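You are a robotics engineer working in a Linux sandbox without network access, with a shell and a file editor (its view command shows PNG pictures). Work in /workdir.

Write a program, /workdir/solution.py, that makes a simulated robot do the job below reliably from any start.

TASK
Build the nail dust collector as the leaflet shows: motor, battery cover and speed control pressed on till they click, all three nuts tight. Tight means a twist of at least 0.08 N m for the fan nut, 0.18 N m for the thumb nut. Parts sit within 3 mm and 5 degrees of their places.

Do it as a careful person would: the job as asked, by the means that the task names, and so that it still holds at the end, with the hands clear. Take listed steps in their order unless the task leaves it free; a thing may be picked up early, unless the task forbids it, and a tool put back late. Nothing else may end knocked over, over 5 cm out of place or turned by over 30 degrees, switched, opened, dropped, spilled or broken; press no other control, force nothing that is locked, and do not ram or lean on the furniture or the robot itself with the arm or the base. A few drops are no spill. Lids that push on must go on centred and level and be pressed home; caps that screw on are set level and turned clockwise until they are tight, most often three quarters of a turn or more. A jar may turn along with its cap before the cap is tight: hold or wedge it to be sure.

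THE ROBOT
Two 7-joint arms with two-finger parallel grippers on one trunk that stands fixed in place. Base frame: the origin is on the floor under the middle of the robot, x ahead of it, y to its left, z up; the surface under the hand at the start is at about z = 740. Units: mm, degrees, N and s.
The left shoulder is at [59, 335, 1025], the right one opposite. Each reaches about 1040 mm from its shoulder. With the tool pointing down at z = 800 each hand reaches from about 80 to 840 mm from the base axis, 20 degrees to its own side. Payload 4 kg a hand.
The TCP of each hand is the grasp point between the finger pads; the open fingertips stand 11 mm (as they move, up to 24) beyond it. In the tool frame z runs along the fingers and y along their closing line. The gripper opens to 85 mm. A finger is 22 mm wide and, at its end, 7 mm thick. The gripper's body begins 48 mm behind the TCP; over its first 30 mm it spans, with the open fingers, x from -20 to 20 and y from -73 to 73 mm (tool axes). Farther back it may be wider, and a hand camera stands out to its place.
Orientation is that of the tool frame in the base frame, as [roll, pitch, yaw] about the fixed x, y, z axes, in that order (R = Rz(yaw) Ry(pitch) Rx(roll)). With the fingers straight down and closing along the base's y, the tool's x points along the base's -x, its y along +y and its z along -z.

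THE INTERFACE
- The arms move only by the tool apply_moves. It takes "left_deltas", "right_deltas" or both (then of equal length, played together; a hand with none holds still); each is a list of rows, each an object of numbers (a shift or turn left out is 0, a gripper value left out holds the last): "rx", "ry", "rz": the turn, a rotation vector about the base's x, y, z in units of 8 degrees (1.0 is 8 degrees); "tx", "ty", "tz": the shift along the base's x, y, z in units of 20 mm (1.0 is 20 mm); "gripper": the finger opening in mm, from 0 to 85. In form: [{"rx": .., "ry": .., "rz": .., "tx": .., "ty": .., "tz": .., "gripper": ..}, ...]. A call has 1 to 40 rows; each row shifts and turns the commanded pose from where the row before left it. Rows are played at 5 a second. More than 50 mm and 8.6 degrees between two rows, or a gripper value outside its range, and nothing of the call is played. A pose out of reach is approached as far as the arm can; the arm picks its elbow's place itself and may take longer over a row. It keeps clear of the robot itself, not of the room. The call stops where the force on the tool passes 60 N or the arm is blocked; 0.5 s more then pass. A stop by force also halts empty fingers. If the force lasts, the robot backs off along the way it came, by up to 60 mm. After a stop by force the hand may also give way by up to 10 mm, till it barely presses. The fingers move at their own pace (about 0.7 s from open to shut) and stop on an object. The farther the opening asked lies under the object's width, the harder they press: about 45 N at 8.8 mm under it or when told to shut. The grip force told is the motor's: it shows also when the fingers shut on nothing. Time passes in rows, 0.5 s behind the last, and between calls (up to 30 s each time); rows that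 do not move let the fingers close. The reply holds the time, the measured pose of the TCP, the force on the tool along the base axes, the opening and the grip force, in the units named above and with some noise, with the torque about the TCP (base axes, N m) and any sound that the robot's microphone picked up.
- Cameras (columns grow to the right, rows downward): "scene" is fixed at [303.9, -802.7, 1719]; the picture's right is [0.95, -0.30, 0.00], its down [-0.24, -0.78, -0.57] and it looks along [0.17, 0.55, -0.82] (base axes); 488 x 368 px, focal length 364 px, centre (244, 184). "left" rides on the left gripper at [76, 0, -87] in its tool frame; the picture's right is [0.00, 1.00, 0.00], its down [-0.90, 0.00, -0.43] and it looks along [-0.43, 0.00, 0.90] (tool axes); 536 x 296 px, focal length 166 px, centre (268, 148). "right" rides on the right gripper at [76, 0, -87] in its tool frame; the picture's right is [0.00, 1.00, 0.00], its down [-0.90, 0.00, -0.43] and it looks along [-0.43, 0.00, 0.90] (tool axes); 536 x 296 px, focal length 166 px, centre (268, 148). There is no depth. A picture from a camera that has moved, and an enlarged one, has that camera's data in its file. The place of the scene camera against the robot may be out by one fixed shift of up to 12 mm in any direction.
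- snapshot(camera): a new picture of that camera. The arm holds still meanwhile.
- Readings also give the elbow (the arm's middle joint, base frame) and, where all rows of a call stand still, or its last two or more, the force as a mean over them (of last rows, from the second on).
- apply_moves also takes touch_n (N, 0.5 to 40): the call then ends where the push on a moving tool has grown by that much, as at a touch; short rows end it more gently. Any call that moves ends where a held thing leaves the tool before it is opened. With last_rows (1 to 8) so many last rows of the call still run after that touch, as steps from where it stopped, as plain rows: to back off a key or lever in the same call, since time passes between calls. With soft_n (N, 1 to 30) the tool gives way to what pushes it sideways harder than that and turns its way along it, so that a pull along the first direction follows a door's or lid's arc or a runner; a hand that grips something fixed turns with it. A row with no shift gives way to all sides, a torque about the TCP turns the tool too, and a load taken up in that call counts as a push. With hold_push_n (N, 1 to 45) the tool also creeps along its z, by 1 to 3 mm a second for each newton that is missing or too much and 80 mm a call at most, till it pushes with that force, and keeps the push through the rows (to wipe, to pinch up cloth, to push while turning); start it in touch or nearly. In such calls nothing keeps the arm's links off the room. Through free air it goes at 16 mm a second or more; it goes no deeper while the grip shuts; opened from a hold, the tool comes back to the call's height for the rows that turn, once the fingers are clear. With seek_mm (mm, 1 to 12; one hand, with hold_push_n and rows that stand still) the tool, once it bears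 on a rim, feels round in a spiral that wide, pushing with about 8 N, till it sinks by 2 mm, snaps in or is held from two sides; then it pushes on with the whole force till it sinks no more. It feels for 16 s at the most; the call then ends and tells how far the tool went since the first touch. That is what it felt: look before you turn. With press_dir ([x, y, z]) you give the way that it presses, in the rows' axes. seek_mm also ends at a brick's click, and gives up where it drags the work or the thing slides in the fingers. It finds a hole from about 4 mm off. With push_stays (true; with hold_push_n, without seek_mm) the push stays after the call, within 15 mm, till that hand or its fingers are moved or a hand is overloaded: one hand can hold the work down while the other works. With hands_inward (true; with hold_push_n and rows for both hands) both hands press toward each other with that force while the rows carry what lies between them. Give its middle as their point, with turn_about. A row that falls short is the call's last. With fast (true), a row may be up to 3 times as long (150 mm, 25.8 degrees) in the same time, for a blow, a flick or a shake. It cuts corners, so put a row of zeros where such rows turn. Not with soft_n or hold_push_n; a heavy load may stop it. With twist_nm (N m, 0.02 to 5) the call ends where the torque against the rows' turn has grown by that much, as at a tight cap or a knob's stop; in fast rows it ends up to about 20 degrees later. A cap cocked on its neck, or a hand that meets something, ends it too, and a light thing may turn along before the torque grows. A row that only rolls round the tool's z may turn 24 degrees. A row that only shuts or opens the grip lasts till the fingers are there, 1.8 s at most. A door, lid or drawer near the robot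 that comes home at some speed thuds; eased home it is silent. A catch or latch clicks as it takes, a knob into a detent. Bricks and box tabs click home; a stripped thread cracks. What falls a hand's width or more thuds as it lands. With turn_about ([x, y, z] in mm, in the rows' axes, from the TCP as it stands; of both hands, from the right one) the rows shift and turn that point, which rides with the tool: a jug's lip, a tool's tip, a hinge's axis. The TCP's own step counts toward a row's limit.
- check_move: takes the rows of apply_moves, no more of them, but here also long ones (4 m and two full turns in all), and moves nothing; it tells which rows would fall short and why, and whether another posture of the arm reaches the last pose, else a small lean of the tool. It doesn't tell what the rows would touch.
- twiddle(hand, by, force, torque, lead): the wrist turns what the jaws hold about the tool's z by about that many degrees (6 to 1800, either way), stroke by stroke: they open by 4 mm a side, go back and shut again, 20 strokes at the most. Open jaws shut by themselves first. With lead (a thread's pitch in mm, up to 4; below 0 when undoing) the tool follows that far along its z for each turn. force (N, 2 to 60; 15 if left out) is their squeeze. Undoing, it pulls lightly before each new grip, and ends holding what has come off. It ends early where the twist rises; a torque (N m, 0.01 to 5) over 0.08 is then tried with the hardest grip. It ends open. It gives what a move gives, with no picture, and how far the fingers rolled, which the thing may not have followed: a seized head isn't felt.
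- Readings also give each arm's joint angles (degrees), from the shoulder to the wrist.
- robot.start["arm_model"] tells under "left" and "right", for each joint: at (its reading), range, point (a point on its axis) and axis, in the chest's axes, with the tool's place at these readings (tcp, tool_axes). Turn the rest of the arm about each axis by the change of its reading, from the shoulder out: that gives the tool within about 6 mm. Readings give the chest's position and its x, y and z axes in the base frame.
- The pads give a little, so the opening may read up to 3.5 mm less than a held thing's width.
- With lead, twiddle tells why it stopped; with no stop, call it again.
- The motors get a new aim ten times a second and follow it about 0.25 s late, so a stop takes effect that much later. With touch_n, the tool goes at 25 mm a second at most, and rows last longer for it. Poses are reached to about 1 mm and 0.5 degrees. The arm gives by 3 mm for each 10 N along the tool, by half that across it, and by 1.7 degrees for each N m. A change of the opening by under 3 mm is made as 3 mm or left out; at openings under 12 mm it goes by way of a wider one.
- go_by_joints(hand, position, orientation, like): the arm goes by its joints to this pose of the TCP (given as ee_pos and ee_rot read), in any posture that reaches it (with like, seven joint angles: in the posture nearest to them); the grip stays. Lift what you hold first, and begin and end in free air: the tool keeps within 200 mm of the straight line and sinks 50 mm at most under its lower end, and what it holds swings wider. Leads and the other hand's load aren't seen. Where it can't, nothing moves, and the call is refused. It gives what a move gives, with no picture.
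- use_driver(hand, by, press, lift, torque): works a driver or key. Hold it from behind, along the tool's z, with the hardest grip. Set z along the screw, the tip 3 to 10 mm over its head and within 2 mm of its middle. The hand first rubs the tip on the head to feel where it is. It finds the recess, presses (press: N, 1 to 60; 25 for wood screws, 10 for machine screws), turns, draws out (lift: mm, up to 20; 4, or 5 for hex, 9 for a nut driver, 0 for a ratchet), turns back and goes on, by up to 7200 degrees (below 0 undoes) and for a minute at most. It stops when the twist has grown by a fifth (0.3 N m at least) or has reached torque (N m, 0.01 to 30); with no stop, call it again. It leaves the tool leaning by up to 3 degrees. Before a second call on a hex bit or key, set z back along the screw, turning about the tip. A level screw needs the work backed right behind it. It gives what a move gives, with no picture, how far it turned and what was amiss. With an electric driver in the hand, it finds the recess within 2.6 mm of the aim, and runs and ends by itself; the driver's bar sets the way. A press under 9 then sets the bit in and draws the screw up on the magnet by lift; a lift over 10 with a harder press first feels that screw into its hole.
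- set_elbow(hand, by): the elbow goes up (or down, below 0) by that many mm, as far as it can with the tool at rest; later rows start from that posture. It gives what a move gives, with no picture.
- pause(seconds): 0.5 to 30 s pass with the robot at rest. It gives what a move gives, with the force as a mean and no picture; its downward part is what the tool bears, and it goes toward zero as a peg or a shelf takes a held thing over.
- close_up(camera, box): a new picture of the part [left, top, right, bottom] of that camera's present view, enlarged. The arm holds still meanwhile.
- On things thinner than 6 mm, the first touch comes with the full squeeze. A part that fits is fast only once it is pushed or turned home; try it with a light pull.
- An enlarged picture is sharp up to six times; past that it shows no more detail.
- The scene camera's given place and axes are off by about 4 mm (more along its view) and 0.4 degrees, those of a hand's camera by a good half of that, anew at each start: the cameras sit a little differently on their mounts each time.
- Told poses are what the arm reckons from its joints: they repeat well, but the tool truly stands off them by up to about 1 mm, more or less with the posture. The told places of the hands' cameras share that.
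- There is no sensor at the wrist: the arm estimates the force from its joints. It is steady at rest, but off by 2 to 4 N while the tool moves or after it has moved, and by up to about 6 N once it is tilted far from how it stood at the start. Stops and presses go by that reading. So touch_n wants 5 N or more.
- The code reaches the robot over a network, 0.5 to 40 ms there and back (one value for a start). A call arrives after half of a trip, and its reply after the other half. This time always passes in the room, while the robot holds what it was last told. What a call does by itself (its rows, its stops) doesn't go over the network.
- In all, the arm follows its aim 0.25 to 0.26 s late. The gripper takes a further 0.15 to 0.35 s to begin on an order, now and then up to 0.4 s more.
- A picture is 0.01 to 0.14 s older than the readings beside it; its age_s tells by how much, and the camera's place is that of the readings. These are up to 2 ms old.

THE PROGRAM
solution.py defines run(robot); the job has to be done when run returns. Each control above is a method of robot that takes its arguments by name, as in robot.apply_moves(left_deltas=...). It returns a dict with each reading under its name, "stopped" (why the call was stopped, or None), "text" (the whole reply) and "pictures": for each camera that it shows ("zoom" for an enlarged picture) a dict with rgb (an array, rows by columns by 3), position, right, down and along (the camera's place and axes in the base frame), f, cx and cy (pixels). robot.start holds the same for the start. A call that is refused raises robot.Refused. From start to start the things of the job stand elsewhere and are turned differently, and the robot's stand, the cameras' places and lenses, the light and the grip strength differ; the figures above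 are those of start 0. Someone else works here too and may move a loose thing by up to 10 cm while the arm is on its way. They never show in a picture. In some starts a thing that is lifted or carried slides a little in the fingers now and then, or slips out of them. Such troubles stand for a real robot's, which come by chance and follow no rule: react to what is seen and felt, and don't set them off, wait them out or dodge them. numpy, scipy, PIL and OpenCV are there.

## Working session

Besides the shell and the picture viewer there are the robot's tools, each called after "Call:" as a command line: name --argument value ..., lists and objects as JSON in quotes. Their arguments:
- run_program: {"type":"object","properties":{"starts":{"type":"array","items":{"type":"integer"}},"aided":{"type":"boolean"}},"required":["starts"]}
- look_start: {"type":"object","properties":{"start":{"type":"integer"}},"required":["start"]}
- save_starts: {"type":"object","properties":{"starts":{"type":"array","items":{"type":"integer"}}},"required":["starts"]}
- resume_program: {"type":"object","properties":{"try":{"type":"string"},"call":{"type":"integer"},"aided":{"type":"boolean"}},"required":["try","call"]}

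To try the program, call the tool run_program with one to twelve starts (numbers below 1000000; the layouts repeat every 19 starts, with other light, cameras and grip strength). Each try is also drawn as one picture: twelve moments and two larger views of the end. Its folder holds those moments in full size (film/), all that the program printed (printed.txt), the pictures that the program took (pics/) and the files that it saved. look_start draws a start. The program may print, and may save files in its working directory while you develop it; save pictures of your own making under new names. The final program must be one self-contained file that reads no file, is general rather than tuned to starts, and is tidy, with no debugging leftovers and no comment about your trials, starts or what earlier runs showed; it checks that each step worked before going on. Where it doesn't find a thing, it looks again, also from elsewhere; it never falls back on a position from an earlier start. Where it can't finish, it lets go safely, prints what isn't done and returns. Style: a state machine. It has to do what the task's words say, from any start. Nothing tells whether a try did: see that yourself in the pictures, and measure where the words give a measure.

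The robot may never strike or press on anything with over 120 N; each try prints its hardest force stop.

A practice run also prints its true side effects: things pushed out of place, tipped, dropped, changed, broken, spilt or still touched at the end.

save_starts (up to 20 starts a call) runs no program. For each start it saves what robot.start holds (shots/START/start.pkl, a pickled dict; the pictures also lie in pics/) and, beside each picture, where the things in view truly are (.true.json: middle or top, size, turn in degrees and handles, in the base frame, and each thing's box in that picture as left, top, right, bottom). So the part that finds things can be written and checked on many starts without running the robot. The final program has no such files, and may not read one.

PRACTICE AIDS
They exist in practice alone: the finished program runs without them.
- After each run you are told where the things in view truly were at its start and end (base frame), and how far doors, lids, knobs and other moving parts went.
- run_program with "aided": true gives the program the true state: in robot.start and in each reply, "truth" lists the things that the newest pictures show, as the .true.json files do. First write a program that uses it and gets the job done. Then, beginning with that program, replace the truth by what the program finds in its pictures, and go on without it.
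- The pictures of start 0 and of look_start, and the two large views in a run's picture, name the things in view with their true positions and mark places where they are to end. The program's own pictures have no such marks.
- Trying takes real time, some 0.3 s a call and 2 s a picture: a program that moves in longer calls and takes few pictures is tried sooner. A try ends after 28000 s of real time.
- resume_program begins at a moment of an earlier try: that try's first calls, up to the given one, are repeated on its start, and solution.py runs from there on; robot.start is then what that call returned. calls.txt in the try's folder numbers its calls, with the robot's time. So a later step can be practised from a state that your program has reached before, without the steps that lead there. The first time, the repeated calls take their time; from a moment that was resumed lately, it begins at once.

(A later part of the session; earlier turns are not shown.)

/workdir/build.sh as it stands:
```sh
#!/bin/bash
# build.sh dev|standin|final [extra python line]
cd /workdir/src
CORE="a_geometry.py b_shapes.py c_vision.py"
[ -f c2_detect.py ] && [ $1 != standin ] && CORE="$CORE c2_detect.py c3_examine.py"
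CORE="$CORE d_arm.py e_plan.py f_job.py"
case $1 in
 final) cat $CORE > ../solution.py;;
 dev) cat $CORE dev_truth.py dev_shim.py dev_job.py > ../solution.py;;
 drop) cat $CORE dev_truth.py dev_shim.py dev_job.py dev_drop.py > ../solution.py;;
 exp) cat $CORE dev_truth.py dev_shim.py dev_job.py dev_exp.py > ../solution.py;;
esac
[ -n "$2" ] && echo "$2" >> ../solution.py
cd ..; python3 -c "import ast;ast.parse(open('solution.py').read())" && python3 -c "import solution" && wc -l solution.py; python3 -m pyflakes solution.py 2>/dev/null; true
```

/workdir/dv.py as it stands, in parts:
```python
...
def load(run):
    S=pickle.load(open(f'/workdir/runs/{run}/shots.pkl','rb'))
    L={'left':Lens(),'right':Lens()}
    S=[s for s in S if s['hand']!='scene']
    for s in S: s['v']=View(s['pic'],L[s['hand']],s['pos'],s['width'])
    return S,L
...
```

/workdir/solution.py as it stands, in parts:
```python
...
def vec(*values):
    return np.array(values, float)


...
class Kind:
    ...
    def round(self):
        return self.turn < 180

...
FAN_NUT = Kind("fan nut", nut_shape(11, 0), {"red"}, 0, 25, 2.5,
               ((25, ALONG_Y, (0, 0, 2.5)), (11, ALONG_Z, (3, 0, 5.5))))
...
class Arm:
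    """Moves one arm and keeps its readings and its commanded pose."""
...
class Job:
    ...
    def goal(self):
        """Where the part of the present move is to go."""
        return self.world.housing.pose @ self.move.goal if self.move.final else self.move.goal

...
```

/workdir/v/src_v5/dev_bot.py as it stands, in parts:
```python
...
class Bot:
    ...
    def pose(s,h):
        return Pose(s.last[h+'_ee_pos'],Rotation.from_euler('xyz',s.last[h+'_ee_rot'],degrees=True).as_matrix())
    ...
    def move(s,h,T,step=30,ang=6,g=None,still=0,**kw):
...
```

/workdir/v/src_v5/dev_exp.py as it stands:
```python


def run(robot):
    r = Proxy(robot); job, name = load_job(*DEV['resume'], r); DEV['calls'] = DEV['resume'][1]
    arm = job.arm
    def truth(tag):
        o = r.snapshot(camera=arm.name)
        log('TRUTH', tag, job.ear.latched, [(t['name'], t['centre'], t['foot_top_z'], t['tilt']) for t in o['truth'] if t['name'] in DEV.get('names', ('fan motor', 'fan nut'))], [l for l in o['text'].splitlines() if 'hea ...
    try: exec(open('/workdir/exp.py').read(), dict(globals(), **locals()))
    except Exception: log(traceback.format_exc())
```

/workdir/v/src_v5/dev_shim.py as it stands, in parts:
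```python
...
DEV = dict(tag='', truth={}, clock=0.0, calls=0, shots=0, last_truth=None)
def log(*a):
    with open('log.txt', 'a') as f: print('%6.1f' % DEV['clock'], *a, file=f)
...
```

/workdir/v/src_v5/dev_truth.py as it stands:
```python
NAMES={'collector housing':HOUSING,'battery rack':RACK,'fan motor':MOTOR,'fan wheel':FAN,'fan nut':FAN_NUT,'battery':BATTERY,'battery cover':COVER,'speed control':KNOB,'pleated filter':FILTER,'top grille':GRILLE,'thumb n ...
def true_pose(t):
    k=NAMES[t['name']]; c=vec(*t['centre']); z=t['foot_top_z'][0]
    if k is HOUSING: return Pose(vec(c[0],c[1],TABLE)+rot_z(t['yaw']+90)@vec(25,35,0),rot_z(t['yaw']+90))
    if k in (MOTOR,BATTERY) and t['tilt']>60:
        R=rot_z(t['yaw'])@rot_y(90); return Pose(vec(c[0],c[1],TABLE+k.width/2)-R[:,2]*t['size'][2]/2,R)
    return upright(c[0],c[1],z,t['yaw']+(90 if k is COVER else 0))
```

```bash
cd /workdir && ls runs | awk -F_ '{print $1}' | uniq -c | tail -16; cat src/dev_job.py src/dev_shim.py src/dev_exp.py c2.sh cl.sh; for d in runs/036_*; do echo $d $(grep -c "come loose" $d/printed.txt); done
```

```text
     10 027
     12 028
      6 029
     10 030
      1 031
      1 032
      1 033
      1 034
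      1 035
      8 036
      1 037
      1 038
      1 039
      1 040
      1 041
      1 042


# ---- dev: logging of the job ----
import traceback, os
_fit, _calibrate = fit, calibrate
def _truth_near(view, kind, pose):
    c = [t for t in getattr(view, 'truth', []) if NAMES.get(t['name']) is kind]
    mid = pose(kind.shape.cloud.max(0) / 2 + kind.shape.cloud.min(0) / 2)
    return min(c, key=lambda t: norm(vec(*t['centre']) - mid), default=None), mid
def fit(views, body, others, play, frame=None):
    f = _fit(views, body, others, play, frame)
    if DEV.get('quiet'): return f
    kind = getattr(body, 'kind', None); ref = frame or body.frame
    d = ref.inverse() @ f.pose @ body.pose.inverse() @ ref
    t, mid = _truth_near(views[0], kind, f.pose) if kind else (None, None)
    log('  FIT', 'inhand' if frame else '', kind.name if kind else '?', 'v%d' % views[0].n, 'sup %.2f seen %.2f' % (f.support, f.seen), 'd', d.p.round(2).tolist(), to_rotvec(d.R).round(1).tolist(), 'at', f.pose.p, 'yaw %.1f' % f.pose.yaw,
        ('| truth-fit %s tilt %s yaw %s z %s' % ((vec(*t['centre']) - mid).round(1).tolist(), t['tilt'], t['yaw'], t['foot_top_z'])) if t else '')
    with open('fits.pks', 'ab') as o:
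        pickle.dump(dict(n=views[0].n, kind=kind.name, pose=(body.pose.p, body.pose.R), play=play, frame=None if frame is None else (frame.p, frame.R), out=(f.pose.p, f.pose.R), support=f.support, seen=f.seen, tag=DEV['tag'],
                         others=[(x.kind.name, x.pose.p, x.pose.R) for x in others]), o)
    return f
def calibrate(views, housing, others):
    DEV['quiet'] = True; f = _calibrate(views, housing, others); DEV['quiet'] = False
    d = CAMERA.inverse() @ views[0].lens.mount
    log('  CALIB sup %.2f' % f.support, f.pose.p, 'yaw %.2f' % f.pose.yaw, 'mount', d.p.round(2).tolist(), to_rotvec(d.R).round(2).tolist()); return f
_make_out = make_out
def make_out(views, guess, others):
    DEV['quiet'] = True; t0 = _time.process_time(); f = _make_out(views, guess, others); DEV['quiet'] = False
    with open('exam.pks', 'ab') as o:
        pickle.dump(dict(views=[v.n for v in views], kind=guess.kind.name, guess=(guess.pose.p, guess.pose.R), others=[(x.kind.name, x.pose.p, x.pose.R) for x in others]), o)
    c = [_truth_near(v, guess.kind, (f or guess).pose) for v in views]; c = [a for a, m in c if a]
    t = min(c, key=lambda t: norm(vec(*t['centre']) - (f or guess).middle), default=None)
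    log('  MADE', guess.kind.name, ['v%d' % v.n for v in views], 'guess', guess.middle, 't%.0f' % guess.pose.tilt, '->', ('%s t%.0f' % (f.middle, f.pose.tilt)) if f else None,
        ('| truth e%.1f t%d z%s' % (norm(vec(*t['centre']) - (f or guess).middle), t['tilt'], t['foot_top_z'])) if t else '| no truth', 'cpu %.0f' % (_time.process_time() - t0)); return f
_suspect = suspect
def suspect(views, kind, others, area):
    f = _suspect(views, kind, others, area); log('  SUSPECT', kind.name, f and f.middle); return f
_axis = Job.axis_of_nut
def _logged_axis(self, foot):
    a = _axis(self, foot); log('  AXIS', a is not None and (a - self.goal().p).round(2).tolist()); return a
Job.axis_of_nut = _logged_axis
_KINDS = {k.name: k for k in [HOUSING, RACK, LEAFLET] + [s.kind for s in STEPS]}
class _Dump(pickle.Pickler):
    def persistent_id(self, o):
        if isinstance(o, Kind): return 'k' + o.name
        if isinstance(o, Shape): return 's' + next(n for n, k in _KINDS.items() if k.shape is o)
        if isinstance(o, Proxy): return 'robot'
        if isinstance(o, View): return 'view'
    def reducer_override(self, o):
        if isinstance(o, type) and o.__name__ in globals() and globals()[o.__name__] is o and o.__module__ == Job.__module__: return (eval, ('__import__("builtins")._DEVG["%s"]' % o.__name__,))
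        return NotImplemented
def load_job(run, call, robot=None):
    import builtins; builtins._DEVG = globals()
    class Load(pickle.Unpickler):
        def persistent_load(self, i): return robot if i == 'robot' else None if i == 'view' else _KINDS[i[1:]] if i[0] == 'k' else _KINDS[i[1:]].shape
    found = None
    with open('/workdir/runs/%s/jobs.pks' % run, 'rb') as f:
        while True:
            try: n, name, blob = pickle.load(f)
            except EOFError: break
            if n == call and (found is None or not DEV.get('first')): found = name, blob
    import io; job = Load(io.BytesIO(found[1])).load(); job.views = []
    return job, found[0]
def _save_job(job, name):
    import io; b = io.BytesIO(); _Dump(b).dump(job)
    with open('jobs.pks', 'ab') as f: pickle.dump((DEV['calls'], name, b.getvalue()), f)
def _wrap_state(name):
    fn = getattr(Job, name)
    def state(self):
        DEV['tag'] = '%s %d' % (name, self.world.done); DEV['job'] = self
        _save_job(self, name)
        log('==', name.upper(), '@%d' % DEV['calls'], self.world.done, STEPS[self.world.done].kind.name if self.world.done < len(STEPS) else '')
        if DEV['clock'] > DEV.get('limit', 3000) and name != 'finish': self.reason = 'dev time limit'; return State.FINISH
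        if self.world.done >= DEV.get('stop_after', 99) and name == 'plan': return State.FINISH
        t0 = _time.process_time()
        try: out = fn(self)
        except Trouble as e:
            log('!! TROUBLE', type(e).__name__, e); raise
        if name == 'plan' and self.move:
            m = self.move; log('  MOVE', m.arm.name, m.part.kind.name, 'final' if m.final else 'to %s' % m.goal.p, 'from', m.part.pose.p, 'lean %.0f > %.0f' % (180 - (m.part.pose @ m.grasp).tilt, 180 - (m.goal @ m.grasp).tilt), 'w', m.grasp.width, 'tilt %.0f > %.0f' % (m.part.pose.tilt, m.goal.tilt), 'cpu %.1f' % (_time.process_time() - t0))
        return out
    setattr(Job, name, state)
for _s in State:
    if _s is not State.END: _wrap_state(_s.name.lower())
def _logged(name):
    fn = getattr(World, name)
    def logged(self, views, arg=None):
        before = list(self.known); t0 = _time.process_time(); DEV['quiet'] = True
        V = views if isinstance(views, list) else [views]; lack = self.lacking()
        if name == 'review' or lack:
            with open('stock.pks', 'ab') as o:
                pickle.dump(dict(what=name, views=[v.n for v in V], done=self.done, known=[(x.kind.name, x.pose.p, x.pose.R) for x in self.known], arg=self.known.index(arg) if isinstance(arg, Thing) else arg, tag=DEV['tag']), o)
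        fn(self, views, arg); DEV['quiet'] = False
        def told(t):
            tr, mid = None, None
            c = [_truth_near(v, t.kind, t.pose) for v in V]; c = [(norm((vec(*a['centre']) - m)[:2]), a['tilt']) for a, m in c if a]
            return '%s(%.0f,%.0f,t%.0f|%s)' % (t.kind.name, *t.pose.p[:2], t.pose.tilt, 'e%.0f t%d' % min(c) if c else '-')
        gone, new = [told(t) for t in before if t not in self.known], [told(t) for t in self.known if t not in before]
        if name == 'review' or lack:
            log('  ' + name.upper(), '' if name == 'review' else arg, ['v%d' % v.n for v in V], *(['GONE'] + gone if gone else []), *(['NEW'] + new if new else []), *(['LACK'] + [k.name for k in self.lacking()] if self.lacking() else []), 'cpu %.1f' % (_time.process_time() - t0))
    setattr(World, name, logged)
_logged('review'); _logged('discover')
_has_slid = Job.follow_slide
def _logged_slid(self):
    first = self.first_seat; seats = []; fn = self.seat_in_hand
    self.seat_in_hand = lambda x: seats.append(fn(x)) or seats[-1]
    try: out = _has_slid(self)
    finally: del self.seat_in_hand
    d = seats[0] @ first.inverse()
    log('  SLIDE', self.move.part.kind.name, 'True' if out >= 2.5 or abs(d.p[2]) > 2 else 'False', d.p.round(2).tolist(), to_rotvec(d.R).round(1).tolist()); return out
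Job.follow_slide = _logged_slid
def run(robot):
    if 'resume' in DEV:
        job, name = load_job(*DEV['resume'], Proxy(robot)); DEV['calls'] = DEV['resume'][1]
        job.survey = lambda: (job.__dict__.pop('survey'), State[name.upper()])[1]
    else: job = Job(Proxy(robot))
    try: job.run()
    except Exception:
        log(traceback.format_exc()); print(traceback.format_exc()[-600:])
    log('END', job.world.done)


# ---- dev shim ----
import pickle, time as _time
np.set_printoptions(precision=1, suppress=True, linewidth=200)
DEV = dict(tag='', truth={}, clock=0.0, calls=0, shots=0, last_truth=None)
def log(*a):
    with open('log.txt', 'a') as f: print('%6.1f' % DEV['clock'], *a, file=f)
class Proxy:
    def __init__(s, robot):
        s._r = robot; s.start = robot.start; s.Refused = robot.Refused
    def __getattr__(s, name):
        fn = getattr(s._r, name)
        def call(**kw):
            DEV['calls'] += 1
            try: o = fn(**kw)
            except s._r.Refused as e:
                log('   #%d' % DEV['calls'], name, 'REFUSED', str(e)[:300]); raise
            if 'truth' in o and name in ('close_up', 'snapshot'): DEV['last_truth'] = o['truth']; DEV.setdefault('recent', []).extend(o['truth'])
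            if 'clock' in o: DEV['clock'] = o['clock']
            if name in ('close_up', 'snapshot'): return o
            h = kw.get('hand') or ('left' if 'left_deltas' in kw else 'right')
            rows = kw.get(h + '_deltas')
            d = ''
            if rows:
                t = [sum(r.get(k, 0) for r in rows) * u for k, u in (('tx', 20), ('ty', 20), ('tz', 20), ('rz', 8))]
                d = '%dr d(%.1f %.1f %.1f rz%.0f)' % (len(rows), *t) + (' g%.0f' % rows[0]['gripper'] if 'gripper' in rows[0] else '')
            opt = {k: v for k, v in kw.items() if 'deltas' not in k and k not in ('hand', 'position', 'orientation', 'like')}
            heard = [l for l in o['text'].splitlines() if l.startswith('heard')]
            R = Rotation.from_euler('xyz', o[h + '_ee_rot'], True).as_matrix()
            log('   #%d' % DEV['calls'], h[0], name[:5], d, opt or '', '->', np.array(o[h + '_ee_pos']), 'yaw %.1f ln %.1f' % (heading(R[:, 0]), 180 - Pose(R=R).tilt), 'F', np.array(o[h + '_ft_force']), 'Mz %.2f' % o[h + '_wrist_torque'][2],
                'w %.1f/%.0f' % (o[h + '_width'], o[h + '_finger_force']), ('q' + str(np.round(o[h + '_joint angles']).astype(int))) if name != 'apply_moves' or DEV.get('joints') else '', 'STOP:' + str(o['stopped'])[:70] if o.get('stopped') else '', *heard,
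                'REACH' if 'out of reach' in o['text'] else '')
            return o
        return call
_view_init = View.__init__
def _recording_init(self, picture, lens, position, opening):
    _view_init(self, picture, lens, position, opening)
    truth = list({(t['name'], tuple(t['centre'])): t for t in DEV.pop('recent', [])}.values())
    self.truth = truth
    hand = getattr(lens, 'hand', '')
    pic = dict(picture); pic['rgb'] = cv2.imencode('.png', np.asarray(pic['rgb']))[1].tobytes()
    with open('shots.pks', 'ab') as f:
        pickle.dump(dict(hand=hand, tag=DEV['tag'], pic=pic, pos=np.array(position), width=opening, truth=truth, mount=(lens.mount.p, lens.mount.R), call=DEV['calls'], n=DEV['shots'], extra=DEV.get('extra')), f)
    self.n = DEV['shots']; DEV['shots'] += 1
View.__init__ = _recording_init
_arm_init = Arm.__init__
def _named_init(self, robot, name, ear):
    _arm_init(self, robot, name, ear); self.lens.hand = name
Arm.__init__ = _named_init


def run(robot):
    r = Proxy(robot)
    if 'resume' in DEV:
        job, name = load_job(*DEV['resume'], r); DEV['calls'] = DEV['resume'][1]
    else:
        if 'arm_model' not in r.start: r.start = dict(pickle.load(open('/workdir/shots/%d/start.pkl' % DEV['layout'], 'rb')), **r.start)
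        job = Job(r); job.arm = min(job.arms, key=lambda a: a.pose.p[2])
    arm = job.arm; job.presses = 0; job.came_down_at = 0.0
    def truth(tag):
        o = r.snapshot(camera=arm.name)
        log('TRUTH', tag, job.ear.latched, [(t['name'], t['centre'], t['foot_top_z'], t['tilt'], t['yaw']) for t in o['truth'] if t['name'] in DEV.get('names', ('fan motor', 'fan nut', 'collector housing'))], [l for l in o['text'].splitlines() if 'heard' in l])
    try: exec(open('/workdir/exp.py').read(), dict(globals(), **locals()))
    except Exception: log(traceback.format_exc())
#!/bin/bash
# c2.sh run [from] [to]: very compact log
sed -n "${2:-1},${3:-200}p" runs/$1/log.txt | sed -E "s/apply//; s/, 'press_dir.*\]\}/}/; s/q\[[^]]*\]//; s/STOP:stopped in row/STOP/; s/\{'(hold_push|touch|twist)_(n|nm)': /\{\1 /; s/ +/ /g; s/\(left hand\)|\(right hand\)//; s/the force on the tool changed.*/touch/; s/^ ?[0-9.]+ #/#/; s/0\.0/0/g; s/fan //g" | cut -c1-${C:-150}
#!/bin/bash
# compact log: cl.sh run pattern n
W=400 ./lg.sh "$@" | sed -E "s/apply//; s/, 'press_dir.*\]\}/}/; s/q\[[^]]*\]//; s/STOP:stopped in row/STOP/; s/\{'(hold_push|touch|twist)_(n|nm)': /\{\1 /; s/ +/ /g; s/\(left hand\)|\(right hand\)//; s/the force on the tool changed.*/touch/" | cut -c1-${C:-170}
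runs/036_start48 0
runs/036_start49 1
runs/036_start50 0
runs/036_start51 0
runs/036_start52 27
runs/036_start53 0
runs/036_start54 2
runs/036_start55 1
```

```bash
cd /workdir && cat > src/dev_roll.py <<'EOF'


# ---- dev: strokes in parts with the truth after each ----
_roll = Arm.roll
def _truth_line(arm, tag):
    o = arm.robot.close_up(camera=arm.name, box=[0., 0., 536., 296.])
    T = {t['name']: t for t in o['truth']}
    job = DEV['job']; g = job.goal().p
    s = ' '.join('%s %s t%s' % (n.split()[-1], (vec(*T[n]['centre']) - vec(*g[:2], 0)).round(1).tolist(), T[n]['tilt']) for n in ('fan motor', 'fan nut', 'collector housing') if n in T)
    log('  T', tag, 'tcp', (arm.pose.p - vec(*g[:2], 0)).round(2).tolist(), 'cmd', (arm.command.p - vec(*g[:2], 0)).round(1).tolist(), 'ln %.1f' % (180 - arm.pose.tilt), s, 'L' if arm.ear.latched else 'POP')
def _split_roll(self, degrees, sink=0.0, step=24.0, twist=None):
    job = DEV['job']
    if not (twist and job.move.part.kind is FAN_NUT and DEV.get('split')): return _roll(self, degrees, sink, step, twist)
    _truth_line(self, 'pushed'); went = 0.0; n = DEV['split']
    for i in range(n):
        went += _roll(self, degrees / n, sink / n, step, twist)
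        stopped = self.stopped
        _truth_line(self, '%3.0f' % went)
        if stopped: break
    return went
Arm.roll = _split_roll
_hold = Arm.hold
def _logged_hold(self, width):
    screwing = DEV['tag'] == 'screw 2'
    if screwing: _truth_line(self, 'open')
    _hold(self, width)
    if screwing: _truth_line(self, 'shut')
Arm.hold = _logged_hold
EOF
sed -i 's|^ exp) | roll) cat $CORE dev_truth.py dev_shim.py dev_job.py dev_roll.py > ../solution.py;;\n exp) |' build.sh && ./build.sh roll "DEV.update(stop_after=3, split=4, joints=True, limit=1300)"; python3 - <<'EOF'
import json,glob
f=glob.glob('/workdir/shots/0/pics/*scene*.true.json')[0]
d=json.load(open(f)); print(str(d)[:600])
EOF
```

```text
2439 solution.py
{'time_s': 0.0, 'things': [{'name': 'fan wheel', 'centre': [488.0, 206.0, 748.0], 'size': [108.0, 109.0, 17.0], 'yaw': -99.0, 'tilt': 0, 'foot_top_z': [740.0, 757.0], 'box': [198, 104, 226, 120]}, {'name': 'battery', 'centre': [667.0, -493.0, 772.0], 'size': [18.0, 18.0, 65.0], 'yaw': -144.0, 'tilt': 0, 'foot_top_z': [740.0, 805.0], 'box': [331, 253, 342, 268]}, {'name': 'battery', 'centre': [727.0, -327.0, 772.0], 'size': [18.0, 18.0, 65.0], 'yaw': 129.0, 'tilt': 0, 'foot_top_z': [740.0, 805.0], 'box': [326, 198, 336, 214]}, {'name': 'battery', 'centre': [706.0, -245.0, 772.0], 'size': [18.0,
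```

Call:
run_program --starts '[52,54,49,55]' --aided true

```text
start 52: the program ran to its end; ended at 781 s after 531 calls; force stops 0; side effects: none; picture: runs/043_start52/film.png
truly, at the start (base frame, mm): fan wheel middle [542.0, 396.0, 748.0], turned 121.0 degrees; battery middle [405.0, -191.0, 772.0], turned -112.0 degrees; battery middle [440.0, -49.0, 772.0], turned 34.0 degrees; battery middle [645.0, -269.0, 772.0], turned 32.0 degrees; pleated filter middle [502.0, -205.0, 752.0], turned -87.0 degrees; pleated filter middle [530.0, -309.0, 752.0], turned -86.0 degrees; top grille middle [768.0, 337.0, 748.0], turned -129.0 degrees; wrist pad middle [580.0, -444.0, 755.0], turned -50.0 degrees; fan motor middle [416.0, 166.0, 758.0], turned 111.0 degrees; fan nut middle [774.0, -67.0, 746.0], turned 78.0 degrees; battery cover middle [797.0, -344.0, 756.0], turned -69.0 degrees; speed control middle [497.0, 168.0, 748.0], turned 117.0 degrees; thumb nut middle [617.0, 157.0, 746.0], turned -31.0 degrees; thumb nut middle [650.0, -169.0, 746.0], turned -96.0 degrees; collector housing middle [615.0, -1.0, 788.0], turned -90.0 degrees; battery rack middle [705.0, -210.0, 751.0], turned -90.0 degrees
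truly, at the end (base frame, mm): fan wheel middle [640.0, 34.0, 773.0], turned 146.0 degrees; battery middle [405.0, -191.0, 772.0], turned -112.0 degrees; battery middle [440.0, -49.0, 772.0], turned 34.0 degrees; battery middle [645.0, -269.0, 772.0], turned 32.0 degrees; pleated filter middle [502.0, -205.0, 752.0], turned -87.0 degrees; pleated filter middle [530.0, -309.0, 752.0], turned -86.0 degrees; top grille middle [768.0, 337.0, 748.0], turned -129.0 degrees; wrist pad middle [580.0, -444.0, 755.0], turned -50.0 degrees; fan motor middle [640.0, 34.0, 768.0], turned 31.0 degrees; fan nut middle [640.0, 34.0, 787.0], turned -19.0 degrees; battery cover middle [797.0, -344.0, 756.0], turned -69.0 degrees; speed control middle [497.0, 168.0, 748.0], turned 117.0 degrees; thumb nut middle [617.0, 157.0, 746.0], turned -31.0 degrees; thumb nut middle [650.0, -169.0, 746.0], turned -96.0 degrees
the fan motor is in
grasp: the fan wheel was not where it had been seen
the fan wheel is in
the fan motor has come loose
the fan motor has come loose
the fan motor has come loose
the fan motor has come loose
the fan motor has come loose
the fan motor has come loose
the fan motor has come loose
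the fan nut is in
Not done: battery, battery, battery, battery cover, speed control, filter, filter, grille, thumb nut, thumb nut, wrist pad (the fan wheel was not where it had been seen).

start 54: the program ran to its end; ended at 622 s after 452 calls; force stops 0; side effects: none; picture: runs/043_start54/film.png
truly, at the start (base frame, mm): fan wheel middle [363.0, 295.0, 748.0], turned 96.0 degrees; battery middle [324.0, -58.0, 772.0], turned -74.0 degrees; battery middle [680.0, -34.0, 772.0], turned -25.0 degrees; battery middle [343.0, -147.0, 772.0], turned 90.0 degrees; pleated filter middle [461.0, -273.0, 752.0], turned -153.0 degrees; pleated filter middle [329.0, -277.0, 752.0], turned -161.0 degrees; top grille middle [604.0, 169.0, 748.0], turned 4.0 degrees; wrist pad middle [544.0, -537.0, 755.0], turned -50.0 degrees; fan motor middle [360.0, 113.0, 758.0], turned -138.0 degrees; fan nut middle [660.0, 14.0, 746.0], turned -50.0 degrees; battery cover middle [698.0, -379.0, 756.0], turned -108.0 degrees; speed control middle [380.0, -93.0, 748.0], turned -158.0 degrees; thumb nut middle [332.0, 34.0, 746.0], turned -24.0 degrees; thumb nut middle [384.0, -2.0, 746.0], turned -140.0 degrees; collector housing middle [515.0, -51.0, 788.0], turned -90.0 degrees; battery rack middle [605.0, -260.0, 751.0], turned -90.0 degrees
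truly, at the end (base frame, mm): fan wheel middle [536.0, -15.0, 773.0], turned 60.0 degrees; battery middle [324.0, -58.0, 772.0], turned -74.0 degrees; battery middle [680.0, -34.0, 772.0], turned -25.0 degrees; battery middle [343.0, -147.0, 772.0], turned 90.0 degrees; pleated filter middle [461.0, -273.0, 752.0], turned -153.0 degrees; pleated filter middle [329.0, -277.0, 752.0], turned -161.0 degrees; top grille middle [604.0, 169.0, 748.0], turned 4.0 degrees; wrist pad middle [544.0, -537.0, 755.0], turned -50.0 degrees; fan motor middle [537.0, -16.0, 768.0], turned -22.0 degrees; fan nut middle [537.0, -16.0, 787.0], turned 67.0 degrees; battery cover middle [698.0, -379.0, 756.0], turned -108.0 degrees; speed control middle [380.0, -93.0, 748.0], turned -158.0 degrees; thumb nut middle [332.0, 34.0, 746.0], turned -24.0 degrees; thumb nut middle [384.0, -2.0, 746.0], turned -140.0 degrees
the fan motor is in
the fan wheel is in
the fan motor has come loose
the fan motor has come loose
the fan motor has come loose
the fan motor has come loose
the fan motor has come loose
the fan motor has come loose
the fan motor has come loose
the fan nut is in
Not done: battery, battery, battery, battery cover, speed control, filter, filter, grille, thumb nut, thumb nut, wrist pad (too many tries).

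start 49: the program ran to its end; ended at 588 s after 382 calls; force stops 0; side effects: none; picture: runs/043_start49/film.png
truly, at the start (base frame, mm): fan wheel middle [433.0, 377.0, 748.0], turned -6.0 degrees; battery middle [361.0, -156.0, 772.0], turned 139.0 degrees; battery middle [589.0, -340.0, 772.0], turned 47.0 degrees; battery middle [709.0, -218.0, 772.0], turned 20.0 degrees; pleated filter middle [528.0, -202.0, 752.0], turned -83.0 degrees; pleated filter middle [486.0, -319.0, 752.0], turned -73.0 degrees; top grille middle [629.0, 248.0, 748.0], turned -31.0 degrees; wrist pad middle [508.0, -489.0, 755.0], turned 131.0 degrees; fan motor middle [417.0, 160.0, 758.0], turned -18.0 degrees; fan nut middle [380.0, 223.0, 746.0], turned 145.0 degrees; battery cover middle [690.0, -364.0, 756.0], turned 43.0 degrees; speed control middle [408.0, -57.0, 748.0], turned 0.0 degrees; thumb nut middle [401.0, 54.0, 746.0], turned -131.0 degrees; thumb nut middle [350.0, 163.0, 746.0], turned -31.0 degrees; collector housing middle [565.0, -1.0, 788.0], turned -90.0 degrees
truly, at the end (base frame, mm): fan wheel middle [590.0, 35.0, 773.0], turned -57.0 degrees; battery middle [361.0, -156.0, 772.0], turned 139.0 degrees; battery middle [589.0, -340.0, 772.0], turned 47.0 degrees; battery middle [709.0, -218.0, 772.0], turned 20.0 degrees; pleated filter middle [528.0, -202.0, 752.0], turned -83.0 degrees; pleated filter middle [486.0, -319.0, 752.0], turned -73.0 degrees; top grille middle [629.0, 248.0, 748.0], turned -31.0 degrees; wrist pad middle [508.0, -489.0, 755.0], turned 131.0 degrees; fan motor middle [590.0, 34.0, 768.0], turned 1.0 degrees; fan nut middle [590.0, 34.0, 787.0], turned -92.0 degrees; battery cover middle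 [690.0, -364.0, 756.0], turned 43.0 degrees; speed control middle [408.0, -57.0, 748.0], turned 0.0 degrees; thumb nut middle [401.0, 54.0, 746.0], turned -131.0 degrees; thumb nut middle [350.0, 163.0, 746.0], turned -31.0 degrees
the fan motor is in
the fan wheel is in
the fan nut is in
Not done: battery, battery, battery, battery cover, speed control, filter, filter, grille, thumb nut, thumb nut, wrist pad (too many tries).

start 55: the program ran to its end; ended at 660 s after 449 calls; force stops 0; side effects: none; picture: runs/043_start55/film.png
truly, at the start (base frame, mm): fan wheel middle [496.0, 357.0, 748.0], turned -149.0 degrees; battery middle [644.0, -234.0, 772.0], turned -131.0 degrees; battery middle [427.0, -140.0, 772.0], turned -118.0 degrees; battery middle [797.0, 134.0, 772.0], turned -105.0 degrees; pleated filter middle [570.0, -397.0, 752.0], turned 11.0 degrees; pleated filter middle [540.0, -255.0, 752.0], turned -90.0 degrees; top grille middle [694.0, 318.0, 748.0], turned 166.0 degrees; wrist pad middle [420.0, -247.0, 755.0], turned -77.0 degrees; fan motor middle [475.0, 71.0, 758.0], turned -69.0 degrees; fan nut middle [378.0, 296.0, 746.0], turned 10.0 degrees; battery cover middle [593.0, -160.0, 756.0], turned 135.0 degrees; speed control middle [439.0, 223.0, 748.0], turned 100.0 degrees; thumb nut middle [478.0, -31.0, 746.0], turned -98.0 degrees; thumb nut middle [419.0, -17.0, 746.0], turned -152.0 degrees; collector housing middle [615.0, 49.0, 788.0], turned -90.0 degrees
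truly, at the end (base frame, mm): fan wheel middle [638.0, 84.0, 772.0], turned 164.0 degrees; battery middle [644.0, -234.0, 772.0], turned -131.0 degrees; battery middle [427.0, -140.0, 772.0], turned -118.0 degrees; battery middle [797.0, 134.0, 772.0], turned -105.0 degrees; pleated filter middle [570.0, -397.0, 752.0], turned 11.0 degrees; pleated filter middle [540.0, -255.0, 752.0], turned -90.0 degrees; top grille middle [694.0, 318.0, 748.0], turned 166.0 degrees; wrist pad middle [420.0, -247.0, 755.0], turned -77.0 degrees; fan motor middle [638.0, 85.0, 768.0], turned -107.0 degrees; fan nut middle [638.0, 85.0, 787.0], turned 127.0 degrees; battery cover middle [593.0, -160.0, 756.0], turned 135.0 degrees; speed control middle [439.0, 223.0, 748.0], turned 100.0 degrees; thumb nut middle [478.0, -31.0, 746.0], turned -98.0 degrees; thumb nut middle [419.0, -17.0, 746.0], turned -152.0 degrees
the fan motor is in
the fan wheel is in
the fan motor has come loose
the fan motor has come loose
the fan motor has come loose
the fan motor has come loose
the fan motor has come loose
the fan nut is in
Not done: battery, battery, battery, battery cover, speed control, filter, filter, grille, thumb nut, thumb nut, wrist pad (too many tries).
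```

```bash
cd /workdir && for s in 52; do grep -nE "  T |AXIS|heard" runs/043_start$s/log.txt | sed -n '/  T /,$p' | head -60 | sed -E "s/apply//; s/, 'press_dir.*\]\}/}/; s/housing.*t[0-9]+ / /; s/ +/ /g" | cut -c1-190; done
```

```text
263: 420.8 T pushed tcp [0.51, -0.8, 812.8] cmd [-1.1, 1.1, 805.9] ln 0.2 motor [-0.2, -0.1, 768.0] t0 nut [-0.2, -0.1, 793.0] t0 L
265: 422.5 T 72 tcp [-0.39, -0.6, 812.3] cmd [-1.1, 1.1, 805.7] ln 0.4 motor [-0.2, -0.1, 768.0] t0 nut [-0.2, -0.1, 793.0] t0 L
267: 424.4 T 144 tcp [-0.29, -0.2, 812.2] cmd [-1.1, 1.1, 805.5] ln 0.3 motor [-0.2, -0.1, 768.0] t0 nut [-0.2, -0.1, 793.0] t0 L
269: 426.1 T 216 tcp [0.11, 0.1, 812.0] cmd [-1.1, 1.1, 805.3] ln 0.4 motor [-0.2, -0.1, 768.0] t0 nut [-0.2, -0.1, 793.0] t0 L
271: 427.9 T 288 tcp [0.51, -0.0, 811.8] cmd [-1.1, 1.1, 805.1] ln 0.4 motor [-0.2, -0.1, 768.0] t0 nut [-0.2, -0.1, 792.0] t0 L
279: 435.8 AXIS [0.34, -0.44, 5.7]
283: 440.3 T open tcp [0.71, -0.1, 812.1] cmd [0.6, -0.1, 811.4] ln 0.1 motor [-0.2, -0.1, 768.0] t0 nut [-0.2, -0.1, 792.0] t0 L
285: 441.9 T shut tcp [0.21, -0.3, 812.1] cmd [0.6, -0.1, 811.4] ln 0.1 motor [-0.2, -0.1, 768.0] t0 nut [-0.2, -0.1, 792.0] t0 L
287: 442.7 T pushed tcp [-0.19, -0.3, 812.2] cmd [-1.5, 0.9, 804.4] ln 0.2 motor [-0.2, -0.1, 768.0] t0 nut [-0.2, -0.1, 792.0] t0 L
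288: 444.4 #251 l 6r d(0.0 0.0 -0.2 rz-72) {'twist_nm': 0.45} -> [639.9 33.9 811.9] yaw 45.0 ln 0.6 F [-1.3 -1.9 8.7] Mz -0.03 w 25.9/51 q[ 44 64 47 56 -43 75 -50] heard: pop 
289: 444.4 T 72 tcp [-0.29, -0.2, 811.9] cmd [-1.5, 0.9, 804.2] ln 0.6 motor [-0.2, -0.1, 768.0] t0 nut [-0.2, -0.1, 792.0] t0 POP
291: 446.2 T 144 tcp [-0.09, -0.3, 811.8] cmd [-1.5, 0.9, 804.0] ln 0.4 motor [-0.2, -0.1, 768.0] t0 nut [-0.2, -0.1, 792.0] t0 POP
293: 448.0 T 216 tcp [0.11, -0.1, 811.7] cmd [-1.5, 0.9, 803.8] ln 0.3 motor [-0.2, -0.1, 768.0] t0 nut [-0.2, -0.1, 792.0] t0 POP
295: 449.8 T 288 tcp [-0.09, -0.1, 811.5] cmd [-1.5, 0.9, 803.6] ln 0.4 motor [-0.2, -0.1, 768.0] t0 nut [-0.2, -0.1, 792.0] t0 POP
301: 460.7 T open tcp [0.01, -0.9, 810.2] cmd [0.4, -0.3, 809.5] ln 0.1 motor [-0.2, -0.1, 769.0] t0 nut [-0.2, -0.1, 793.0] t0 POP
303: 462.1 T shut tcp [0.61, -0.2, 811.0] cmd [0.4, -0.3, 809.5] ln 0.1 motor [0.8, -0.1, 769.0] t0 nut [0.8, -0.1, 793.0] t0 POP
310: 474.9 #273 l 7r d(1.0 -0.7 0.0 rz0) {'hold_push_n': 39} -> [640.1 34.5 804.9] yaw 117.1 ln 0.1 F [ 0.3 0.1 41.8] Mz 0.07 w 24.0/45 q[ 47 68 59 55 -54 79 -119] heard: snap 
311: 476.8 #274 l 7r d(-2.5 1.2 0.0 rz-0) {'hold_push_n': 3} -> [639.8 34.6 805. ] yaw 117.0 ln 0.2 F [ 0.9 -0.9 3.4] Mz -0.07 w 24.0/44 q[ 47 68 58 56 -53 79 -119] heard: pop 
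313: 478.9 #276 l 2r d(0.0 0.0 0.0 rz0) g33 -> [638.8 34.9 803.7] yaw 117.0 ln 0.2 F [-0.2 -0.9 0.2] Mz 0.01 w 32.9/0 q[ 48 68 58 56 -53 79 -118] heard: snap 
316: 480.8 T open tcp [-0.79, 0.3, 811.1] cmd [-0.8, 0.3, 811.6] ln 0.3 motor [-0.2, -0.1, 768.0] t0 nut [-0.2, -0.1, 792.0] t0 L
318: 482.4 T shut tcp [-0.69, 0.3, 811.1] cmd [-0.8, 0.3, 811.6] ln 0.3 motor [-0.2, -0.1, 768.0] t0 nut [-0.2, -0.1, 792.0] t0 L
320: 483.2 T pushed tcp [-0.79, 0.3, 811.1] cmd [-2.9, 1.3, 804.6] ln 0.4 motor [-0.2, -0.1, 768.0] t0 nut [-0.2, -0.1, 792.0] t0 L
321: 485.0 #284 l 6r d(0.0 0.0 -0.2 rz-72) {'twist_nm': 0.45} -> [639.9 34.6 811. ] yaw 45.2 ln 0.4 F [ 1.9 -2.2 7.9] Mz 0.05 w 24.0/45 q[ 44 64 47 56 -43 75 -51] heard: pop 
322: 485.0 T 72 tcp [-0.29, 0.5, 811.0] cmd [-2.9, 1.3, 804.4] ln 0.4 motor [-0.2, -0.1, 768.0] t0 nut [-0.2, -0.1, 791.0] t0 POP
324: 486.8 T 144 tcp [-0.19, -0.3, 811.1] cmd [-2.9, 1.3, 804.2] ln 0.7 motor [-0.2, -0.1, 768.0] t1 nut [-1.2, -0.1, 791.0] t1 POP
326: 488.6 T 216 tcp [-0.69, -0.4, 810.9] cmd [-2.9, 1.3, 804.0] ln 0.6 motor [-0.2, -0.1, 768.0] t1 nut [-0.2, -0.1, 791.0] t1 POP
328: 490.4 T 288 tcp [-1.19, -0.3, 810.4] cmd [-2.9, 1.3, 803.8] ln 0.3 motor [-0.2, -0.1, 768.0] t0 nut [-0.2, -0.1, 791.0] t0 POP
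334: 501.3 T open tcp [-0.29, 0.1, 810.8] cmd [-0.6, 0.1, 810.6] ln 0.3 motor [0.8, -0.1, 769.0] t0 nut [0.8, -0.1, 792.0] t0 POP
336: 502.9 T shut tcp [-0.29, 0.1, 810.8] cmd [-0.6, 0.1, 810.6] ln 0.3 motor [-0.2, -0.1, 769.0] t0 nut [-0.2, -0.1, 792.0] t0 POP
342: 513.6 #305 l 7r d(0.5 -0.5 0.0 rz0) {'hold_push_n': 33} -> [639.6 35. 805. ] yaw 117.0 ln 0.4 F [ 3.8 -1.5 30.6] Mz 0.03 w 24.8/45 q[ 47 68 58 55 -52 79 -119] heard: snap 
348: 520.0 T open tcp [-1.69, -0.1, 809.0] cmd [-1.7, 0.1, 810.2] ln 0.3 motor [-0.2, -0.1, 768.0] t0 nut [-0.2, -0.1, 791.0] t0 L
350: 522.0 T shut tcp [-0.79, 1.2, 808.9] cmd [-1.7, 0.1, 810.2] ln 0.3 motor [-0.2, -0.1, 768.0] t0 nut [-0.2, -0.1, 791.0] t0 L
351: 522.9 #314 l 1r d(-2.1 1.0 -7.0 rz0) -> [638.9 35.2 808.8] yaw 116.9 ln 0.7 F [ 2.9 -1.4 8. ] Mz 0.06 w 24.0/52 q[ 48 67 57 57 -52 78 -119] heard: pop 
352: 522.9 T pushed tcp [-1.29, 1.1, 808.8] cmd [-3.7, 1.1, 803.2] ln 0.7 motor [-0.2, -0.1, 768.0] t0 nut [-0.2, -0.1, 791.0] t0 POP
354: 524.9 T 72 tcp [-0.09, 0.7, 809.1] cmd [-3.7, 1.1, 803.0] ln 0.9 motor [-1.2, -0.1, 768.0] t1 nut [-1.2, -0.1, 791.0] t1 POP
356: 526.7 T 144 tcp [0.01, -0.9, 808.9] cmd [-3.7, 1.1, 802.8] ln 0.9 motor [-1.2, -0.1, 768.0] t1 nut [-1.2, -0.1, 791.0] t1 POP
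358: 528.5 T 216 tcp [-1.39, -1.4, 808.7] cmd [-3.7, 1.1, 802.6] ln 0.8 motor [-1.2, -0.1, 768.0] t1 nut [-1.2, 0.9, 790.0] t1 POP
360: 530.3 T 288 tcp [-1.99, -0.3, 808.0] cmd [-3.7, 1.1, 802.4] ln 0.3 motor [-0.2, -0.1, 768.0] t0 nut [-0.2, -0.1, 790.0] t0 POP
362: 532.5 #325 l 2r d(0.0 0.0 0.0 rz0) g33 -> [637.6 34.1 808.2] yaw -170.8 ln 0.1 F [-1. -2.5 -0.8] Mz -0.07 w 32.9/0 q[ 28 59 2 55 -2 66 145] heard: snap 
366: 539.6 T open tcp [-0.39, -0.1, 809.9] cmd [-0.3, -0.0, 810.9] ln 0.1 motor [-0.2, -0.1, 768.0] t0 nut [-0.2, -0.1, 790.0] t0 L
368: 541.0 T shut tcp [-0.29, -0.2, 810.2] cmd [-0.3, -0.0, 810.9] ln 0.1 motor [-0.2, -0.1, 768.0] t0 nut [-0.2, -0.1, 790.0] t0 L
370: 541.8 T pushed tcp [-0.39, -0.1, 810.2] cmd [-2.4, 1.0, 803.9] ln 0.4 motor [-0.2, -0.1, 768.0] t0 nut [-0.2, -0.1, 790.0] t0 L
371: 543.6 #334 l 6r d(0.0 0.0 -0.2 rz-72) {'twist_nm': 0.45} -> [639.9 33.9 810.1] yaw 44.9 ln 0.4 F [ 0.9 -1.3 8.2] Mz -0.04 w 25.9/51 q[ 44 64 46 56 -43 74 -51] heard: pop 
372: 543.6 T 72 tcp [-0.29, -0.2, 810.1] cmd [-2.4, 1.0, 803.7] ln 0.4 motor [-0.2, -0.1, 768.0] t0 nut [-0.2, -0.1, 790.0] t0 POP
374: 545.6 T 144 tcp [-0.39, -0.5, 810.0] cmd [-2.4, 1.0, 803.5] ln 0.5 motor [-0.2, -0.1, 768.0] t0 nut [-1.2, -0.1, 790.0] t0 POP
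376: 547.4 T 216 tcp [-0.59, -0.6, 809.8] cmd [-2.4, 1.0, 803.3] ln 0.3 motor [-0.2, -0.1, 768.0] t0 nut [-1.2, -0.1, 789.0] t0 POP
378: 549.3 T 288 tcp [-0.49, -0.5, 809.5] cmd [-2.4, 1.0, 803.1] ln 0.3 motor [-0.2, -0.1, 768.0] t0 nut [-0.2, -0.1, 789.0] t0 POP
384: 560.1 T open tcp [-0.29, -0.1, 809.2] cmd [0.1, -0.3, 809.1] ln 0.1 motor [-0.2, -0.1, 769.0] t0 nut [-0.2, -0.1, 790.0] t0 POP
386: 561.7 T shut tcp [-0.39, -0.1, 809.2] cmd [0.1, -0.3, 809.1] ln 0.1 motor [-0.2, -0.1, 769.0] t0 nut [-0.2, -0.1, 790.0] t0 POP
395: 578.3 #358 l 7r d(0.7 -0.3 0.0 rz0) {'hold_push_n': 45} -> [640.2 33.9 804.9] yaw 117.0 ln 0.1 F [-6.5 -0.2 49.5] Mz -0.03 w 24.0/45 q[ 47 68 57 55 -52 79 -119] heard: snap 
401: 584.6 T open tcp [-0.99, 0.8, 807.3] cmd [-0.8, 0.2, 808.9] ln 0.4 motor [-0.2, -0.1, 768.0] t0 nut [-0.2, -0.1, 789.0] t0 L
403: 586.2 T shut tcp [-0.89, 1.8, 807.1] cmd [-0.8, 0.2, 808.9] ln 0.2 motor [-0.2, -0.1, 768.0] t0 nut [-0.2, -0.1, 789.0] t0 L
405: 587.0 T pushed tcp [-0.99, 1.9, 807.0] cmd [-2.8, 1.2, 801.9] ln 0.3 motor [-0.2, -0.1, 768.0] t0 nut [-0.2, -0.1, 789.0] t0 L
406: 588.8 #369 l 6r d(0.0 0.0 -0.2 rz-72) {'twist_nm': 0.45} -> [640.9 34.9 807.1] yaw 45.2 ln 0.9 F [2.6 0.4 7.5] Mz 0.06 w 24.0/44 q[ 44 63 45 56 -41 73 -51] heard: pop 
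407: 588.8 T 72 tcp [0.71, 0.8, 807.1] cmd [-2.8, 1.2, 801.7] ln 0.9 motor [-0.2, -0.1, 768.0] t1 nut [-1.2, -0.1, 789.0] t1 POP
409: 590.6 T 144 tcp [0.51, -0.9, 807.1] cmd [-2.8, 1.2, 801.5] ln 0.9 motor [-1.2, -0.1, 768.0] t1 nut [-1.2, -0.1, 789.0] t1 POP
411: 592.5 T 216 tcp [-1.39, -2.0, 806.8] cmd [-2.8, 1.2, 801.3] ln 0.7 motor [-1.2, -0.1, 768.0] t1 nut [-1.2, -0.1, 789.0] t1 POP
413: 594.3 T 288 tcp [-2.99, -0.4, 806.4] cmd [-2.8, 1.2, 801.1] ln 0.4 motor [-0.2, -0.1, 768.0] t0 nut [-0.2, -0.1, 788.0] t0 POP
419: 603.5 T open tcp [-0.89, 0.6, 808.3] cmd [-0.1, -0.3, 808.8] ln 0.2 motor [-0.2, -0.1, 769.0] t0 nut [-0.2, -0.1, 790.0] t0 POP
421: 605.1 T shut tcp [-0.79, 0.6, 808.5] cmd [-0.1, -0.3, 808.8] ln 0.2 motor [-0.2, -0.1, 769.0] t0 nut [-0.2, -0.1, 790.0] t0 POP
```

```bash
cd /workdir && for s in 52 54 55 49; do echo == $s; grep -E "heard:.*pop" runs/043_start$s/log.txt | sed -E "s/apply//; s/, 'press_dir.*\]\}/}/; s/ +/ /g; s/0\.0/0/g" | cut -c1-170; grep -E "rz-72" runs/043_start$s/log.txt | sed -n 5,8p | sed -E "s/.*(yaw [-0-9.]+).*(q\[.*\]).*/\1 \2/"; done
```

```text
== 52
 444.4 #251 l 6r d(0 0 -0.2 rz-72) {'twist_nm': 0.45} -> [639.9 33.9 811.9] yaw 45.0 ln 0.6 F [-1.3 -1.9 8.7] Mz -03 w 25.9/51 q[ 44 64 47 56 -43 75 -50] heard: pop 
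 476.8 #274 l 7r d(-2.5 1.2 0 rz-0) {'hold_push_n': 3} -> [639.8 34.6 805. ] yaw 117.0 ln 0.2 F [ 0.9 -0.9 3.4] Mz -07 w 24.0/44 q[ 47 68 58 56 -53 79 -119] heard: pop 
 485.0 #284 l 6r d(0 0 -0.2 rz-72) {'twist_nm': 0.45} -> [639.9 34.6 811. ] yaw 45.2 ln 0.4 F [ 1.9 -2.2 7.9] Mz 05 w 24.0/45 q[ 44 64 47 56 -43 75 -51] heard: pop 
 522.9 #314 l 1r d(-2.1 1.0 -7.0 rz0) -> [638.9 35.2 808.8] yaw 116.9 ln 0.7 F [ 2.9 -1.4 8. ] Mz 06 w 24.0/52 q[ 48 67 57 57 -52 78 -119] heard: pop 
 543.6 #334 l 6r d(0 0 -0.2 rz-72) {'twist_nm': 0.45} -> [639.9 33.9 810.1] yaw 44.9 ln 0.4 F [ 0.9 -1.3 8.2] Mz -04 w 25.9/51 q[ 44 64 46 56 -43 74 -51] heard: pop 
 588.8 #369 l 6r d(0 0 -0.2 rz-72) {'twist_nm': 0.45} -> [640.9 34.9 807.1] yaw 45.2 ln 0.9 F [2.6 0.4 7.5] Mz 06 w 24.0/44 q[ 44 63 45 56 -41 73 -51] heard: pop 
 630.7 #403 l 9r d(0 0 -0.2 rz-72) {'twist_nm': 0.28} -> [639.7 34.5 806.9] yaw 45.0 ln 0.8 F [ 3.5 -1.3 9.3] Mz 0.10 w 25.6/48 q[ 46 66 53 57 -48 76 -48] heard: pop 
 677.3 #439 l 9r d(0 0 -0.2 rz-72) {'twist_nm': 0.28} -> [639.9 34.8 806.5] yaw -37.8 ln 0.4 F [-0.4 -0.6 -0.6] Mz 06 w 25.9/54 q[ 41 62 37 56 -34 71 28] STOP:stopped in 
 708.6 #465 l 9r d(0 0 -0.2 rz-72) {'twist_nm': 0.28} -> [639.6 33.5 806. ] yaw 45.2 ln 0.2 F [ 0.2 -1.8 8.2] Mz 0.17 w 24.0/43 q[ 45 66 51 55 -47 76 -50] heard: pop 
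yaw 45.0 q[ 44  64  47  56 -43  75 -50]
yaw -26.8 q[ 40  61  34  55 -31  71  16]
yaw -99.0 q[ 34  60  19  54 -18  69  82]
yaw -171.0 q[ 29  59   5  54  -5  67 146]
== 54
 324.2 #195 l 6r d(0 0 -0.2 rz-72) {'twist_nm': 0.45} -> [539.6 -16. 811.1] yaw 36.4 ln 0.2 F [1.1 0.6 9.7] Mz 07 w 25.9/44 q[ 63 62 61 73 -54 73 -39] heard: pop 
 399.3 #251 l 7r d(-0.8 1.5 0 rz0) {'hold_push_n': 3} -> [538.8 -14.8 810. ] yaw 108.1 ln 0.2 F [ 1.9 -2.2 2.2] Mz 0.11 w 24.0/39 q[ 65 66 68 74 -60 77 -107] heard: pop 
 410.6 #265 l 6r d(0 0 -0.2 rz-72) {'twist_nm': 0.45} -> [539.2 -16.1 810.2] yaw -107.7 ln 0.6 F [ 0.7 -2.1 7.2] Mz 0.10 w 24.0/37 q[ 48 52 26 73 -24 59 88] heard: pop 
 469.2 #311 l 6r d(0 0 -0.2 rz-72) {'twist_nm': 0.45} -> [540.8 -14.2 809. ] yaw 36.5 ln 1.0 F [ 5.8 -1.7 7.5] Mz -03 w 24.4/39 q[ 61 59 53 75 -48 68 -41] heard: pop 
 548.3 #380 l 6r d(0 0 -0.2 rz-72) {'twist_nm': 0.45} -> [536.7 -15.5 808.9] yaw -35.6 ln 0.2 F [-4.1 1.3 10.9] Mz 0.12 w 25.6/44 q[ 57 56 44 73 -40 65 26] heard: pop 
 567.8 #398 l 9r d(0 0 -0.2 rz-72) {'twist_nm': 0.28} -> [536.8 -15.3 807.8] yaw -35.7 ln 0.1 F [-6.4 0.8 10.6] Mz 08 w 25.2/44 q[ 58 57 46 74 -41 66 27] heard: pop 
yaw 36.4 q[ 63  62  61  73 -54  73 -39]
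yaw -35.8 q[ 58  57  47  73 -42  66  27]
yaw -107.6 q[ 51  53  31  73 -29  61  91]
yaw -179.7 q[ 43  51  14  73 -13  58 153]
== 55
 387.8 #224 l 6r d(0 0 -0.2 rz-72) {'twist_nm': 0.45} -> [640.1 85.4 811.5] yaw -22.9 ln 0.3 F [2.5 1. 9. ] Mz 0.15 w 25.9/40 q[ 39 59 38 62 -35 69 20] heard: pop 
 450.8 #271 l 1r d(-2.1 0.9 -7.0 rz0) -> [637.9 86.1 811.2] yaw 120.9 ln 0.4 F [ 3.1 -0.5 7.3] Mz -03 w 24.1/35 q[ 48 67 64 64 -58 79 -113] heard: pop 
 522.8 #333 l 1r d(1.9 -0.8 6.1 rz0) -> [639.9 85.9 809. ] yaw -166.8 ln 0.2 F [-0.2 -1.1 -1.9] Mz -0.17 w 25.6/39 q[ 26 56 8 62 -7 63 148] heard: pop 
 566.3 #366 l 6r d(0 0 -0.2 rz-72) {'twist_nm': 0.45} -> [638.3 85.7 805.2] yaw -166.9 ln 0.2 F [ 0.2 -0.7 5.4] Mz 03 w 24.1/33 q[ 25 56 5 62 -5 62 147] heard: pop 
 606.7 #397 l 9r d(0 0 -0.2 rz-72) {'twist_nm': 0.28} -> [639.2 86.5 807.2] yaw -94.6 ln 0.3 F [1.6 0.2 7. ] Mz 0.11 w 25.6/41 q[ 34 57 27 62 -25 65 87] heard: pop 
yaw 49.3 q[ 44  63  52  62 -47  74 -46]
yaw -22.9 q[ 39  59  38  62 -35  69  20]
yaw -94.7 q[ 33  56  22  62 -20  65  84]
yaw -166.9 q[ 26  56   7  62  -7  63 148]
== 49
yaw 42.9 q[ 54  63  59  69 -53  74 -41]
yaw -29.0 q[ 50  59  46  69 -41  68  25]
yaw -100.9 q[ 43  55  30  68 -28  64  90]
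yaw -173.1 q[ 36  53  14  68 -13  60 152]
```

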